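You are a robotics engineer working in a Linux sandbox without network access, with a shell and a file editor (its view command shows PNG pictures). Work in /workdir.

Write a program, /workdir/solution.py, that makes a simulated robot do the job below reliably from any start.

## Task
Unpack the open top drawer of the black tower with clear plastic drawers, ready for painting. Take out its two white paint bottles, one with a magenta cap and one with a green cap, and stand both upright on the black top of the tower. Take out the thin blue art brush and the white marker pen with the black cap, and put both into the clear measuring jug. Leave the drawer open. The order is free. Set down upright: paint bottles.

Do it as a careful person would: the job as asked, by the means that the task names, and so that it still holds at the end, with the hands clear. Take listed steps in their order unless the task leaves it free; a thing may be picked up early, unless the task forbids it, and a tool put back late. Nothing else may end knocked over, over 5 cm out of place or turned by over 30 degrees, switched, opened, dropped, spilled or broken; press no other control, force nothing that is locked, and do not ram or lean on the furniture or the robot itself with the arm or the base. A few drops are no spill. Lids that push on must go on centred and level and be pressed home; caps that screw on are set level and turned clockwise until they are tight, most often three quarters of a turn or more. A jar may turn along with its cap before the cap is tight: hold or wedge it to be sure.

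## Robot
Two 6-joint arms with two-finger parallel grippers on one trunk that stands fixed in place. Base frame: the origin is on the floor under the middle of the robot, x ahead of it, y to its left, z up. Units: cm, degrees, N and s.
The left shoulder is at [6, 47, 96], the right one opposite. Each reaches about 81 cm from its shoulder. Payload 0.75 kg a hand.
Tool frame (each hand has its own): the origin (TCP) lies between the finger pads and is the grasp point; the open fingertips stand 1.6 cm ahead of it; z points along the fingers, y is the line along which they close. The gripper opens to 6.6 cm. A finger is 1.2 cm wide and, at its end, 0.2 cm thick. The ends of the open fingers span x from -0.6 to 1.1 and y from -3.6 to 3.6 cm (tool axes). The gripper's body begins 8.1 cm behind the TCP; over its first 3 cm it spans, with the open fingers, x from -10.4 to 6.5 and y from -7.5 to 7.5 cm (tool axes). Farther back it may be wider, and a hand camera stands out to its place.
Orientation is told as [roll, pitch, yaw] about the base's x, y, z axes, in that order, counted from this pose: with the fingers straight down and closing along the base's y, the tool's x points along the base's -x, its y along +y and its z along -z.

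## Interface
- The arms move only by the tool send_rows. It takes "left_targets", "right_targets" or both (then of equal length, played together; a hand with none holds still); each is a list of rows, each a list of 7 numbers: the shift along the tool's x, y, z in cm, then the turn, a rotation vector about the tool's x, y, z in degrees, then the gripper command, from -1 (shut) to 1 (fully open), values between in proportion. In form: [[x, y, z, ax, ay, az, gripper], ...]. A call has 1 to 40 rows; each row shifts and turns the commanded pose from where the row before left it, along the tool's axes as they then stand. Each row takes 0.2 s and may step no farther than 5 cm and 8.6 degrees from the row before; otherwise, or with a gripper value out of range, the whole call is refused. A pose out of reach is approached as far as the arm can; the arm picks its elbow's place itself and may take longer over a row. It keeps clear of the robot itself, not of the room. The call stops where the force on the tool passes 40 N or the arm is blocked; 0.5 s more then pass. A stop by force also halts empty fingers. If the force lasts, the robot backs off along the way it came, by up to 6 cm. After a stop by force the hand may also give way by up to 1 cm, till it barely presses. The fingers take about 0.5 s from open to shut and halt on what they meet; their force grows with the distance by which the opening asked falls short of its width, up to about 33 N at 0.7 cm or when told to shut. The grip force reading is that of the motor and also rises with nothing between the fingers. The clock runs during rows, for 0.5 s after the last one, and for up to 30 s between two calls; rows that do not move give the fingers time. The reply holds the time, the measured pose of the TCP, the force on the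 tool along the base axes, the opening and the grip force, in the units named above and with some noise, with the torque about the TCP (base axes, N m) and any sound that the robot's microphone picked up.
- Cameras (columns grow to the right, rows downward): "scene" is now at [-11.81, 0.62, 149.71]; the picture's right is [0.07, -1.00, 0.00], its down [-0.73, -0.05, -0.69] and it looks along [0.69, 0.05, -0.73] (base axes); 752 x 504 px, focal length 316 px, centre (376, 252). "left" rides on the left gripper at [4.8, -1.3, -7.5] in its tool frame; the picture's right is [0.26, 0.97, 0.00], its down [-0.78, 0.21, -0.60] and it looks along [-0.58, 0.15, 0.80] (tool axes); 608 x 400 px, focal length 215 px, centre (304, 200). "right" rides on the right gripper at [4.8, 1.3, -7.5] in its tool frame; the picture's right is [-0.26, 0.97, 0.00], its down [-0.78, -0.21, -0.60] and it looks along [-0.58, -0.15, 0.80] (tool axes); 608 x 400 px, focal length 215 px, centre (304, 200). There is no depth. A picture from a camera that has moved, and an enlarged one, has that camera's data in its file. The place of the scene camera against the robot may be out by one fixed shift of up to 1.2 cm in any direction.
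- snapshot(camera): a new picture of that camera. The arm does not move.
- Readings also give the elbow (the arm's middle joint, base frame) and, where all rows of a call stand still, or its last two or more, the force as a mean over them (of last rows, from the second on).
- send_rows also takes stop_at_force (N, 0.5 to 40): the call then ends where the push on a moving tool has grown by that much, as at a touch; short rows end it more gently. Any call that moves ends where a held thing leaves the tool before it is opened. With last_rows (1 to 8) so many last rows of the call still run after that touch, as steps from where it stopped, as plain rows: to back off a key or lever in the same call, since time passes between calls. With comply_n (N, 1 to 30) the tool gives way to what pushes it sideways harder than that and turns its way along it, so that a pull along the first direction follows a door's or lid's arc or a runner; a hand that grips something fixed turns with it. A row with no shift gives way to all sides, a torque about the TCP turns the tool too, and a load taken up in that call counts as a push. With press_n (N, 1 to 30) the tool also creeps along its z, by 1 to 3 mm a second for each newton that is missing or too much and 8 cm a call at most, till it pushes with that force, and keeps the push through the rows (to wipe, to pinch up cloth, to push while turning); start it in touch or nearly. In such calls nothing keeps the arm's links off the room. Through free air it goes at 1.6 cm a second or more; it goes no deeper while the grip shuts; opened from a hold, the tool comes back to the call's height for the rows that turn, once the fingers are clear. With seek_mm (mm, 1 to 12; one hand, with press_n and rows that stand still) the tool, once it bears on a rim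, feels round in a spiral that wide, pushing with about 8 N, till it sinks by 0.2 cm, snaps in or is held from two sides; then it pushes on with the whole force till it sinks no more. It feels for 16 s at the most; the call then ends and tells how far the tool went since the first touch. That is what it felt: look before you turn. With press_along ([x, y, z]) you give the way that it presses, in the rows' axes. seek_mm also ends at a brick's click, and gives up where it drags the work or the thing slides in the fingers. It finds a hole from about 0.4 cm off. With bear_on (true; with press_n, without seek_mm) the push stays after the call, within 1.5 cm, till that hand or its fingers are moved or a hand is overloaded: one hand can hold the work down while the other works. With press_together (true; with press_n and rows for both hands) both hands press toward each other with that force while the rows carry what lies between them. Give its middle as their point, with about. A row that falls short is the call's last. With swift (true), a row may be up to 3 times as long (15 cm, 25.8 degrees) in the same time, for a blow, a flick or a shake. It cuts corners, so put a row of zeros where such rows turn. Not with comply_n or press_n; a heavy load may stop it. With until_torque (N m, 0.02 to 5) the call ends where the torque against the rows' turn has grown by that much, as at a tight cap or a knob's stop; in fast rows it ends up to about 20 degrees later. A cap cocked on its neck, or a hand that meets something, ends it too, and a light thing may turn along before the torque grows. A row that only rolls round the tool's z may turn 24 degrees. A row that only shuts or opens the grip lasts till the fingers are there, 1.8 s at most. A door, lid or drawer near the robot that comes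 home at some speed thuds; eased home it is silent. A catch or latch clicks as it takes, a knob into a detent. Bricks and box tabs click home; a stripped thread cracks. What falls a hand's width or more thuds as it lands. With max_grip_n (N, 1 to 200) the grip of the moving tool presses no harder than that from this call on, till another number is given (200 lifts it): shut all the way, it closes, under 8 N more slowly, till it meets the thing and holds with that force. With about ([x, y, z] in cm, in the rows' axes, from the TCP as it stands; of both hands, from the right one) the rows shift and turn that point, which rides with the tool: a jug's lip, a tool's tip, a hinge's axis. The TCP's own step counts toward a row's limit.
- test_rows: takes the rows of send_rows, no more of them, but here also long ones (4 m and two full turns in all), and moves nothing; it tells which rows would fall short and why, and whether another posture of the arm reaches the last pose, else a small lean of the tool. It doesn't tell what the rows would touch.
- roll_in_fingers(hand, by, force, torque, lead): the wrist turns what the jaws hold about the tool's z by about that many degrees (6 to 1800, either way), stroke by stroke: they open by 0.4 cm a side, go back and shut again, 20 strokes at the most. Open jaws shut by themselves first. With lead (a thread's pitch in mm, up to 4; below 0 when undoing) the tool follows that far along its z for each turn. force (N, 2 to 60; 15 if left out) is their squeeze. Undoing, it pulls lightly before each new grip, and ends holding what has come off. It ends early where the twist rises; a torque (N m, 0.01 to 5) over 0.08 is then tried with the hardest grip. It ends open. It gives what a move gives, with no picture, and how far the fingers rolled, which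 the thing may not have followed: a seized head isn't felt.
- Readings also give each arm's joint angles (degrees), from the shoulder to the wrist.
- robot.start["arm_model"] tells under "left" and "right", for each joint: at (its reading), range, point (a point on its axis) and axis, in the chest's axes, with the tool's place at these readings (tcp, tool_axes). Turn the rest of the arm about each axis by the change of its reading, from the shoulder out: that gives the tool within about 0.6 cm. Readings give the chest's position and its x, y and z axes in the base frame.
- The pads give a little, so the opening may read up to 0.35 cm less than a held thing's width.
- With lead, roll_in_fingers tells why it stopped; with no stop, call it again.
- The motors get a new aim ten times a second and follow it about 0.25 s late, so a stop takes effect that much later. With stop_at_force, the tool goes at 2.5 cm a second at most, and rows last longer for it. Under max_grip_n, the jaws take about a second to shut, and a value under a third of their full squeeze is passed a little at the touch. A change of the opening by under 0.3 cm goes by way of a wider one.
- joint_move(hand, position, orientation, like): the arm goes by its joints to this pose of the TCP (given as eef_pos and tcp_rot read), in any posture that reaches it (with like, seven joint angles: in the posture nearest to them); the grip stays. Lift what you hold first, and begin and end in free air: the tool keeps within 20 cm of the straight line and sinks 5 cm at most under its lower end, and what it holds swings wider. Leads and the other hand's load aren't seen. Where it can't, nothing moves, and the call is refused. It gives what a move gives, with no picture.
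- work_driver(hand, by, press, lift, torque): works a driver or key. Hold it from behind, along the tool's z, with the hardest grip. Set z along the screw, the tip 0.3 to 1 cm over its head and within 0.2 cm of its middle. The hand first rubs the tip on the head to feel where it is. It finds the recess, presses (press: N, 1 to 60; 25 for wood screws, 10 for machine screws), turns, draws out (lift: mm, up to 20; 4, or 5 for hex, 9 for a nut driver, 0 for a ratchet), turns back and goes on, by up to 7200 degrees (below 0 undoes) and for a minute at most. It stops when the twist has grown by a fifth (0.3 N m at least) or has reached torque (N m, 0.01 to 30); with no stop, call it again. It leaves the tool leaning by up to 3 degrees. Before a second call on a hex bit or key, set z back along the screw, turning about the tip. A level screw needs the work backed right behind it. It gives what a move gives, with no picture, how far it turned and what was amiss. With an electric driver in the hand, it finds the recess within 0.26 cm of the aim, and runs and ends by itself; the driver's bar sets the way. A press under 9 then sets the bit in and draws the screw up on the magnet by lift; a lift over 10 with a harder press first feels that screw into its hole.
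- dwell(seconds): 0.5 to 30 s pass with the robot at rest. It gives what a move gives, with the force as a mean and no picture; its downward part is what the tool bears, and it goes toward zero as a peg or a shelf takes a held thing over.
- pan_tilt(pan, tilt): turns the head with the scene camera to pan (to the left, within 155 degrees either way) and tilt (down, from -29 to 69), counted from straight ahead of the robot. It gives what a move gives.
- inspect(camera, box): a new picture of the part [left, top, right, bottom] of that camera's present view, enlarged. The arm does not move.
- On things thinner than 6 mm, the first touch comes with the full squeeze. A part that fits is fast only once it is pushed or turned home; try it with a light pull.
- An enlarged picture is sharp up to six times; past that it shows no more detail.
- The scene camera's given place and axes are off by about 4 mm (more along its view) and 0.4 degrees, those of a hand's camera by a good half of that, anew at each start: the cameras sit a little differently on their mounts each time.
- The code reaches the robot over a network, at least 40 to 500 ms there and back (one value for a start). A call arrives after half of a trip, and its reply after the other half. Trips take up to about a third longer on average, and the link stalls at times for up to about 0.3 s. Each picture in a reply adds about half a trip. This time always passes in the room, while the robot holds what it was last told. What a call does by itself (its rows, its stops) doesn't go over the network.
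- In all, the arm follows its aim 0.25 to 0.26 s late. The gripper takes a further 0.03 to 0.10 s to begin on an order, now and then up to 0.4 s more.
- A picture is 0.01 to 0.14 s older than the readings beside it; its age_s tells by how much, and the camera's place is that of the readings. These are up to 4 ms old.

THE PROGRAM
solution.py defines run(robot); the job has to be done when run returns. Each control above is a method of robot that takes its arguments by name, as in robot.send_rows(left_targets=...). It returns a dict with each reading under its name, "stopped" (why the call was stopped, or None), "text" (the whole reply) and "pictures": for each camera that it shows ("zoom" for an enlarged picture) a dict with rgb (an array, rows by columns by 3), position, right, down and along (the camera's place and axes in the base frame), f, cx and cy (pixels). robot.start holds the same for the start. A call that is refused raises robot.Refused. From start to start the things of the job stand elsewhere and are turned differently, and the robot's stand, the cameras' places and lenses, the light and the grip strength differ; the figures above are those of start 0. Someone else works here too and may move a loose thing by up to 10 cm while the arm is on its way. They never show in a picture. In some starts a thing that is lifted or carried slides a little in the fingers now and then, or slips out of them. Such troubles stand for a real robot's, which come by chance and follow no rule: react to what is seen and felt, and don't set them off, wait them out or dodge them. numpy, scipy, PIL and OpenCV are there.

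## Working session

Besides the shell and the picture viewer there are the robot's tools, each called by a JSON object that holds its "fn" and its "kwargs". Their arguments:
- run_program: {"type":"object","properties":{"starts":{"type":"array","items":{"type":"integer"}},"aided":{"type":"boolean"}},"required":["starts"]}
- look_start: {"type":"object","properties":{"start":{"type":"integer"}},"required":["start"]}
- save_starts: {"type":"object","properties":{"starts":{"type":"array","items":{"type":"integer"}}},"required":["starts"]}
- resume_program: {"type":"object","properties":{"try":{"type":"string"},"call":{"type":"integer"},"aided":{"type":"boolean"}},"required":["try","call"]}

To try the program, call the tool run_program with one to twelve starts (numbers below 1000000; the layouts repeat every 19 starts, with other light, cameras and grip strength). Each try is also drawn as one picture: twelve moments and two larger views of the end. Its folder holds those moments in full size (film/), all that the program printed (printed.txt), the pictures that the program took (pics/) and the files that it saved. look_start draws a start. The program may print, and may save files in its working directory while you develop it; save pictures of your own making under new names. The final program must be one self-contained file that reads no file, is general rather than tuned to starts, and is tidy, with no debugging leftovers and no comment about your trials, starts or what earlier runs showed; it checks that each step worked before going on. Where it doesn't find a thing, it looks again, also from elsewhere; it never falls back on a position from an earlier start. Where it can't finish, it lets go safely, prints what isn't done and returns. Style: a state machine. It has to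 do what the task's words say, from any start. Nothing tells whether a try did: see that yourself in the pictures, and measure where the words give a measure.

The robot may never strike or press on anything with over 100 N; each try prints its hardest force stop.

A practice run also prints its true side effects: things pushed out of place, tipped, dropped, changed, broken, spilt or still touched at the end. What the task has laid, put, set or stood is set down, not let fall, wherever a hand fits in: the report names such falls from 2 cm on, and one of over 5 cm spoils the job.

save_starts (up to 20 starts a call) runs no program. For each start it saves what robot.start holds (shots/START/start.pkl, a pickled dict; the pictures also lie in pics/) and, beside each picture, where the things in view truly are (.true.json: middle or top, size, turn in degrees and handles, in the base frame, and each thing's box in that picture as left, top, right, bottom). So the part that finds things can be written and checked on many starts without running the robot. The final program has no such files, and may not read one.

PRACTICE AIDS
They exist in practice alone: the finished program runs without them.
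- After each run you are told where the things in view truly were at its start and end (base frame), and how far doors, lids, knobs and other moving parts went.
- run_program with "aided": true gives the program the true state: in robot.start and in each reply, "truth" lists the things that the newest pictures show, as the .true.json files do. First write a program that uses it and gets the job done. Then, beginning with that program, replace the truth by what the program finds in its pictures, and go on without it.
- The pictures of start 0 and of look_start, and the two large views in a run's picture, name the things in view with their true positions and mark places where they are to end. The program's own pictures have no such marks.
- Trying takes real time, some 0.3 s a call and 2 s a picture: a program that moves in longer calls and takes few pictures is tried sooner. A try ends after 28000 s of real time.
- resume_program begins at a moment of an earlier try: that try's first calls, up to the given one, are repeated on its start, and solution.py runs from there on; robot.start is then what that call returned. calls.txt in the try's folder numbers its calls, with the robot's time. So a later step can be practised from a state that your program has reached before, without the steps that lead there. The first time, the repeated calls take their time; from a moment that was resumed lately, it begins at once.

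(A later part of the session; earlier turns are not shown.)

```bash
cd /workdir/runs/007_start0; grep -v '^\(left\|right\|chest\|head\)' printed.txt | cut -c1-230 | head -60; tail -20 calls.txt | cut -c1-200
```

```text
[-36.55  17.45 111.95  -5.62  30.92  12.77]
None t 7.7 tcp [32.77  1.96 85.5 ] aim [33.  2. 85.] dq [-0.15 -0.35 -0.45  0.72  0.48 -0.77] F [2.2, -0.3, 5.8] 3.28
0 1 None t 9.3 tcp [33.35 -0.24 85.3 ] aim [33.35 -0.31 85.  ] dq [-0.05 -0.35 -0.15 -0.18  0.38  0.33] F [2.7, -3.2, 1.1] 3.28
0 -1 None t 11.0 tcp [33.03  1.82 85.28] aim [33.  2. 85.] dq [ 0.35 -0.35 -0.05 -0.38  0.38  0.53] F [-2.1, 3.5, 1.5] 3.28
0 -1 None t 12.7 tcp [32.8   4.19 85.26] aim [32.77  4.33 85.  ] dq [ 0.05 -0.25 -0.05  0.42  0.38 -0.47] F [-6.5, 7.1, 2.9] 3.28
0 1 None t 14.3 tcp [32.97  2.08 85.16] aim [33.  2. 85.] dq [ 0.05 -0.05 -0.15 -0.68  0.38  0.63] F [-2.1, 2.2, 3.2] 3.28
1 1 None t 16.0 tcp [33.54  2.04 83.  ] aim [33.63  2.09 82.68] dq [ 0.05 -0.35 -0.15  0.12  0.28  0.03] F [-3.8, 2.8, 4.7] 3.28
1 -1 None t 17.7 tcp [33.31  2.09 83.71] aim [33.  2. 85.] dq [ 0.05  1.85 -0.25 -0.18  0.38  0.23] F [2.7, -1.6, -8.2] 3.28
1 -1 None t 19.3 tcp [32.66  1.99 86.21] aim [32.49  1.92 87.35] dq [ 0.05  1.65 -0.25 -0.18  0.28  0.23] F [8.8, -4.7, -5.8] 3.28
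1 1 None t 21.0 tcp [32.78  2.11 85.36] aim [33.  2. 85.] dq [-0.05 -0.25 -0.25 -0.48  0.08  0.43] F [0.2, -0.2, 5.7] 3.28
2 1 None t 22.7 tcp [34.6   2.27 83.82] aim [35.    2.3  83.48] dq [-0.05 -0.05 -0.45  0.02 -0.12  0.23] F [3.3, -0.4, 4.3] 3.28
2 -1 None t 24.3 tcp [33.14  2.12 84.96] aim [33.  2. 85.] dq [-0.15 -0.05  0.15 -0.08  0.18 -0.07] F [-9.2, 5.7, 0.1] 3.28
2 -1 None t 26.0 tcp [31.23  1.85 86.58] aim [31.08  1.71 86.62] dq [-0.05 -0.05  0.05 -0.48  0.38  0.53] F [-9.8, 5.5, -1.0] 3.28
2 1 None t 27.7 tcp [32.94  1.99 85.11] aim [33.  2. 85.] dq [-0.05 -0.05 -0.15  0.02  0.08  0.03] F [2.1, -2.6, 3.3] 3.28
3 1 None t 29.3 tcp [33.22  1.   84.99] aim [33.19  0.94 84.96] dq [ 0.05 -0.05 -0.05 -0.38  0.28  0.23] F [3.8, -3.3, 2.8] 3.28
3 -1 None t 31.0 tcp [33.08  2.02 85.02] aim [33.  2. 85.] dq [ 0.05 -0.05 -0.05 -0.08  0.38  0.33] F [-6.9, 3.9, 1.5] 3.28
3 -1 None t 32.6 tcp [32.75  3.03 85.17] aim [32.74  3.04 85.12] dq [ 0.05 -0.05 -0.05  0.02  0.18  0.33] F [-2.0, 2.7, 2.5] 3.28
3 1 None t 34.3 tcp [32.97  1.99 85.05] aim [33.  2. 85.] dq [ 0.05  0.05 -0.05 -0.18  0.08  0.33] F [-5.3, 4.7, 0.2] 3.28
4 1 None t 36.0 tcp [34.87  2.45 84.46] aim [34.95  2.46 84.41] dq [ 0.05  0.05 -0.05 -0.08 -0.02  0.13] F [-2.6, 2.1, -0.1] 3.28
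4 -1 None t 37.6 tcp [32.99  2.13 85.04] aim [33.  2. 85.] dq [-0.15  0.05 -0.15  0.02  0.28 -0.47] F [-2.8, 1.8, 3.6] 3.28
4 -1 None t 39.3 tcp [31.16  1.73 85.79] aim [31.12  1.54 85.8 ] dq [-0.15  0.05 -0.15 -0.08  0.48  0.13] F [-1.4, 0.3, 3.2] 3.28
4 1 None t 40.9 tcp [32.91  2.02 85.04] aim [33.  2. 85.] dq [-0.05  0.05 -0.05  0.02 -0.12 -0.07] F [0.1, -1.8, -0.6] 3.28
5 1 None t 42.6 tcp [32.96  2.09 85.01] aim [33.  2. 85.] dq [-0.05  0.05 -0.05 -0.38 -0.02  0.03] F [2.3, -2.2, 3.6] 3.28
5 -1 None t 44.2 tcp [32.94  1.99 84.98] aim [33.  2. 85.] dq [-0.05  0.05  0.05  0.02 -0.32  0.13] F [-1.8, 1.8, 2.4] 3.28
5 -1 None t 45.9 tcp [32.94  2.05 84.97] aim [33.  2. 85.] dq [-0.05  0.05  0.05 -0.38 -0.32  0.43] F [-2.1, 2.5, 0.2] 3.28
5 1 None t 47.6 tcp [33.06  2.02 84.93] aim [33.  2. 85.] dq [ 0.05  0.15  0.05 -0.38  0.08  0.53] F [-4.9, 2.6, 0.1] 3.28
None t 50.6 tcp [33.07  1.97 72.24] aim [33.  2. 72.] dq [nan nan nan nan nan nan] F [-6.7, 5.1, 7.2] 3.28
stopped in row 14 (left hand): the force on the tool changed by as much as was asked; the commanded pose now lies on the row's line, as far along as the tool got t 54.1 tcp [32.75  2.02 68.07] aim [33.  2. 65.] dq [nan nan nan nan
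time_s: 54.1
stopped in row 14 (left hand): the force on the tool changed by as much as was asked; the commanded pose now lies on the row's line, as far along as the tool got
None t 55.2 tcp [32.76  2.02 68.08] aim [32.75  2.02 68.07] dq [nan nan nan nan nan nan] F [0.3, -0.6, -2.7] 3.31
None t 56.8 tcp [33.2   2.1  70.22] aim [32.75  2.02 71.07] dq [nan nan nan nan nan nan] F [8.3, -5.2, -11.1] 3.27
None t 58.5 tcp [32.96  2.1  69.67] aim [32.75  2.02 69.07] dq [nan nan nan nan nan nan] F [-7.3, 5.0, 8.7] 3.27
None t 61.1 tcp [32.53  2.06 68.53] aim [32.75  2.02 69.07] dq [nan nan nan nan nan nan] F [-6.9, 4.5, 9.1] 3.27
time_s: 61.1
None t 62.2 tcp [32.51  2.06 68.53] aim [32.53  2.06 68.53] dq [nan nan nan nan nan nan] F [-6.1, 2.9, 8.6] 3.27
None t 63.3 tcp [32.48  1.97 68.52] aim [32.53  2.06 68.53] dq [nan nan nan nan nan nan] F [-4.7, 5.1, 6.3] 0.0
None t 65.3 tcp [32.54  1.95 68.5 ] aim [32.53  2.06 68.53] dq [nan nan nan nan nan nan] F [1.1, -1.2, 0.0] 3.28
None t 67.0 tcp [32.97  2.03 70.07] aim [32.53  2.06 71.53] dq [nan nan nan nan nan nan] F [8.8, -4.7, -12.7] 3.28
None t 68.6 tcp [32.55  2.02 69.53] aim [32.53  2.06 69.53] dq [nan nan nan nan nan nan] F [-7.2, 5.7, 7.5] 3.28
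None t 69.9 tcp [32.43  2.02 69.3 ] aim [32.53  2.06 69.23] dq [nan nan nan nan nan nan] F [-3.8, 2.6, 7.0] 3.28
None t 71.2 tcp [32.51  2.04 68.94] aim [32.53  2.06 68.93] dq [nan nan nan nan nan nan] F [-5.2, 4.6, 8.0] 3.28
None t 72.4 tcp [32.56  2.06 68.58] aim [32.53  2.06 68.63] dq [nan nan nan nan nan nan] F [-7.1, 4.8, 9.5] 3.28
None t 73.7 tcp [32.59  2.06 68.23] aim [32.53  2.06 68.33] dq [nan nan nan nan nan nan] F [-7.5, 4.1, 8.4] 3.28
None t 74.9 tcp [32.45  2.03 68.07] aim [32.53  2.06 68.03] dq [nan nan nan nan nan nan] F [-6.7, 5.3, 9.9] 3.28
None t 76.2 tcp [32.23  2.04 68.06] aim [32.53  2.06 67.73] dq [nan nan nan nan nan nan] F [-10.2, 6.8, 16.9] 3.3
None t 77.4 tcp [32.1   2.02 68.05] aim [32.53  2.06 67.43] dq [nan nan nan nan nan nan] F [-10.7, 6.1, 20.0] 3.29
None t 78.7 tcp [31.93  2.06 68.07] aim [32.53  2.06 67.13] dq [nan nan nan nan nan nan] F [-10.6, 7.5, 22.2] 3.29
None t 80.0 tcp [31.69  2.06 68.06] aim [32.53  2.06 66.83] dq [nan nan nan nan nan nan] F [-10.8, 6.4, 24.9] 3.29
None t 81.2 tcp [31.4   2.06 68.05] aim [32.53  2.06 66.53] dq [nan nan nan nan nan nan] F [-12.7, 7.7, 26.7] 3.29
None t 83.3 tcp [32.87  2.16 74.91] aim [32.53  2.06 76.53] dq [-0.19  2.26  0.02  0.28 -1.46 -0.09] F [9.3, -6.9, -10.3] 3.32
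28 55.2 s send_rows
29 56.8 s send_rows
30 58.5 s send_rows
31 61.1 s send_rows
32 62.2 s send_rows
33 63.3 s send_rows
34 65.3 s send_rows
35 67.0 s send_rows
36 68.6 s send_rows
37 69.9 s send_rows
38 71.2 s send_rows
39 72.4 s send_rows
40 73.7 s send_rows
41 74.9 s send_rows
42 76.2 s send_rows
43 77.4 s send_rows
44 78.7 s send_rows
45 80.0 s send_rows
46 81.2 s send_rows
47 83.3 s send_rows
```

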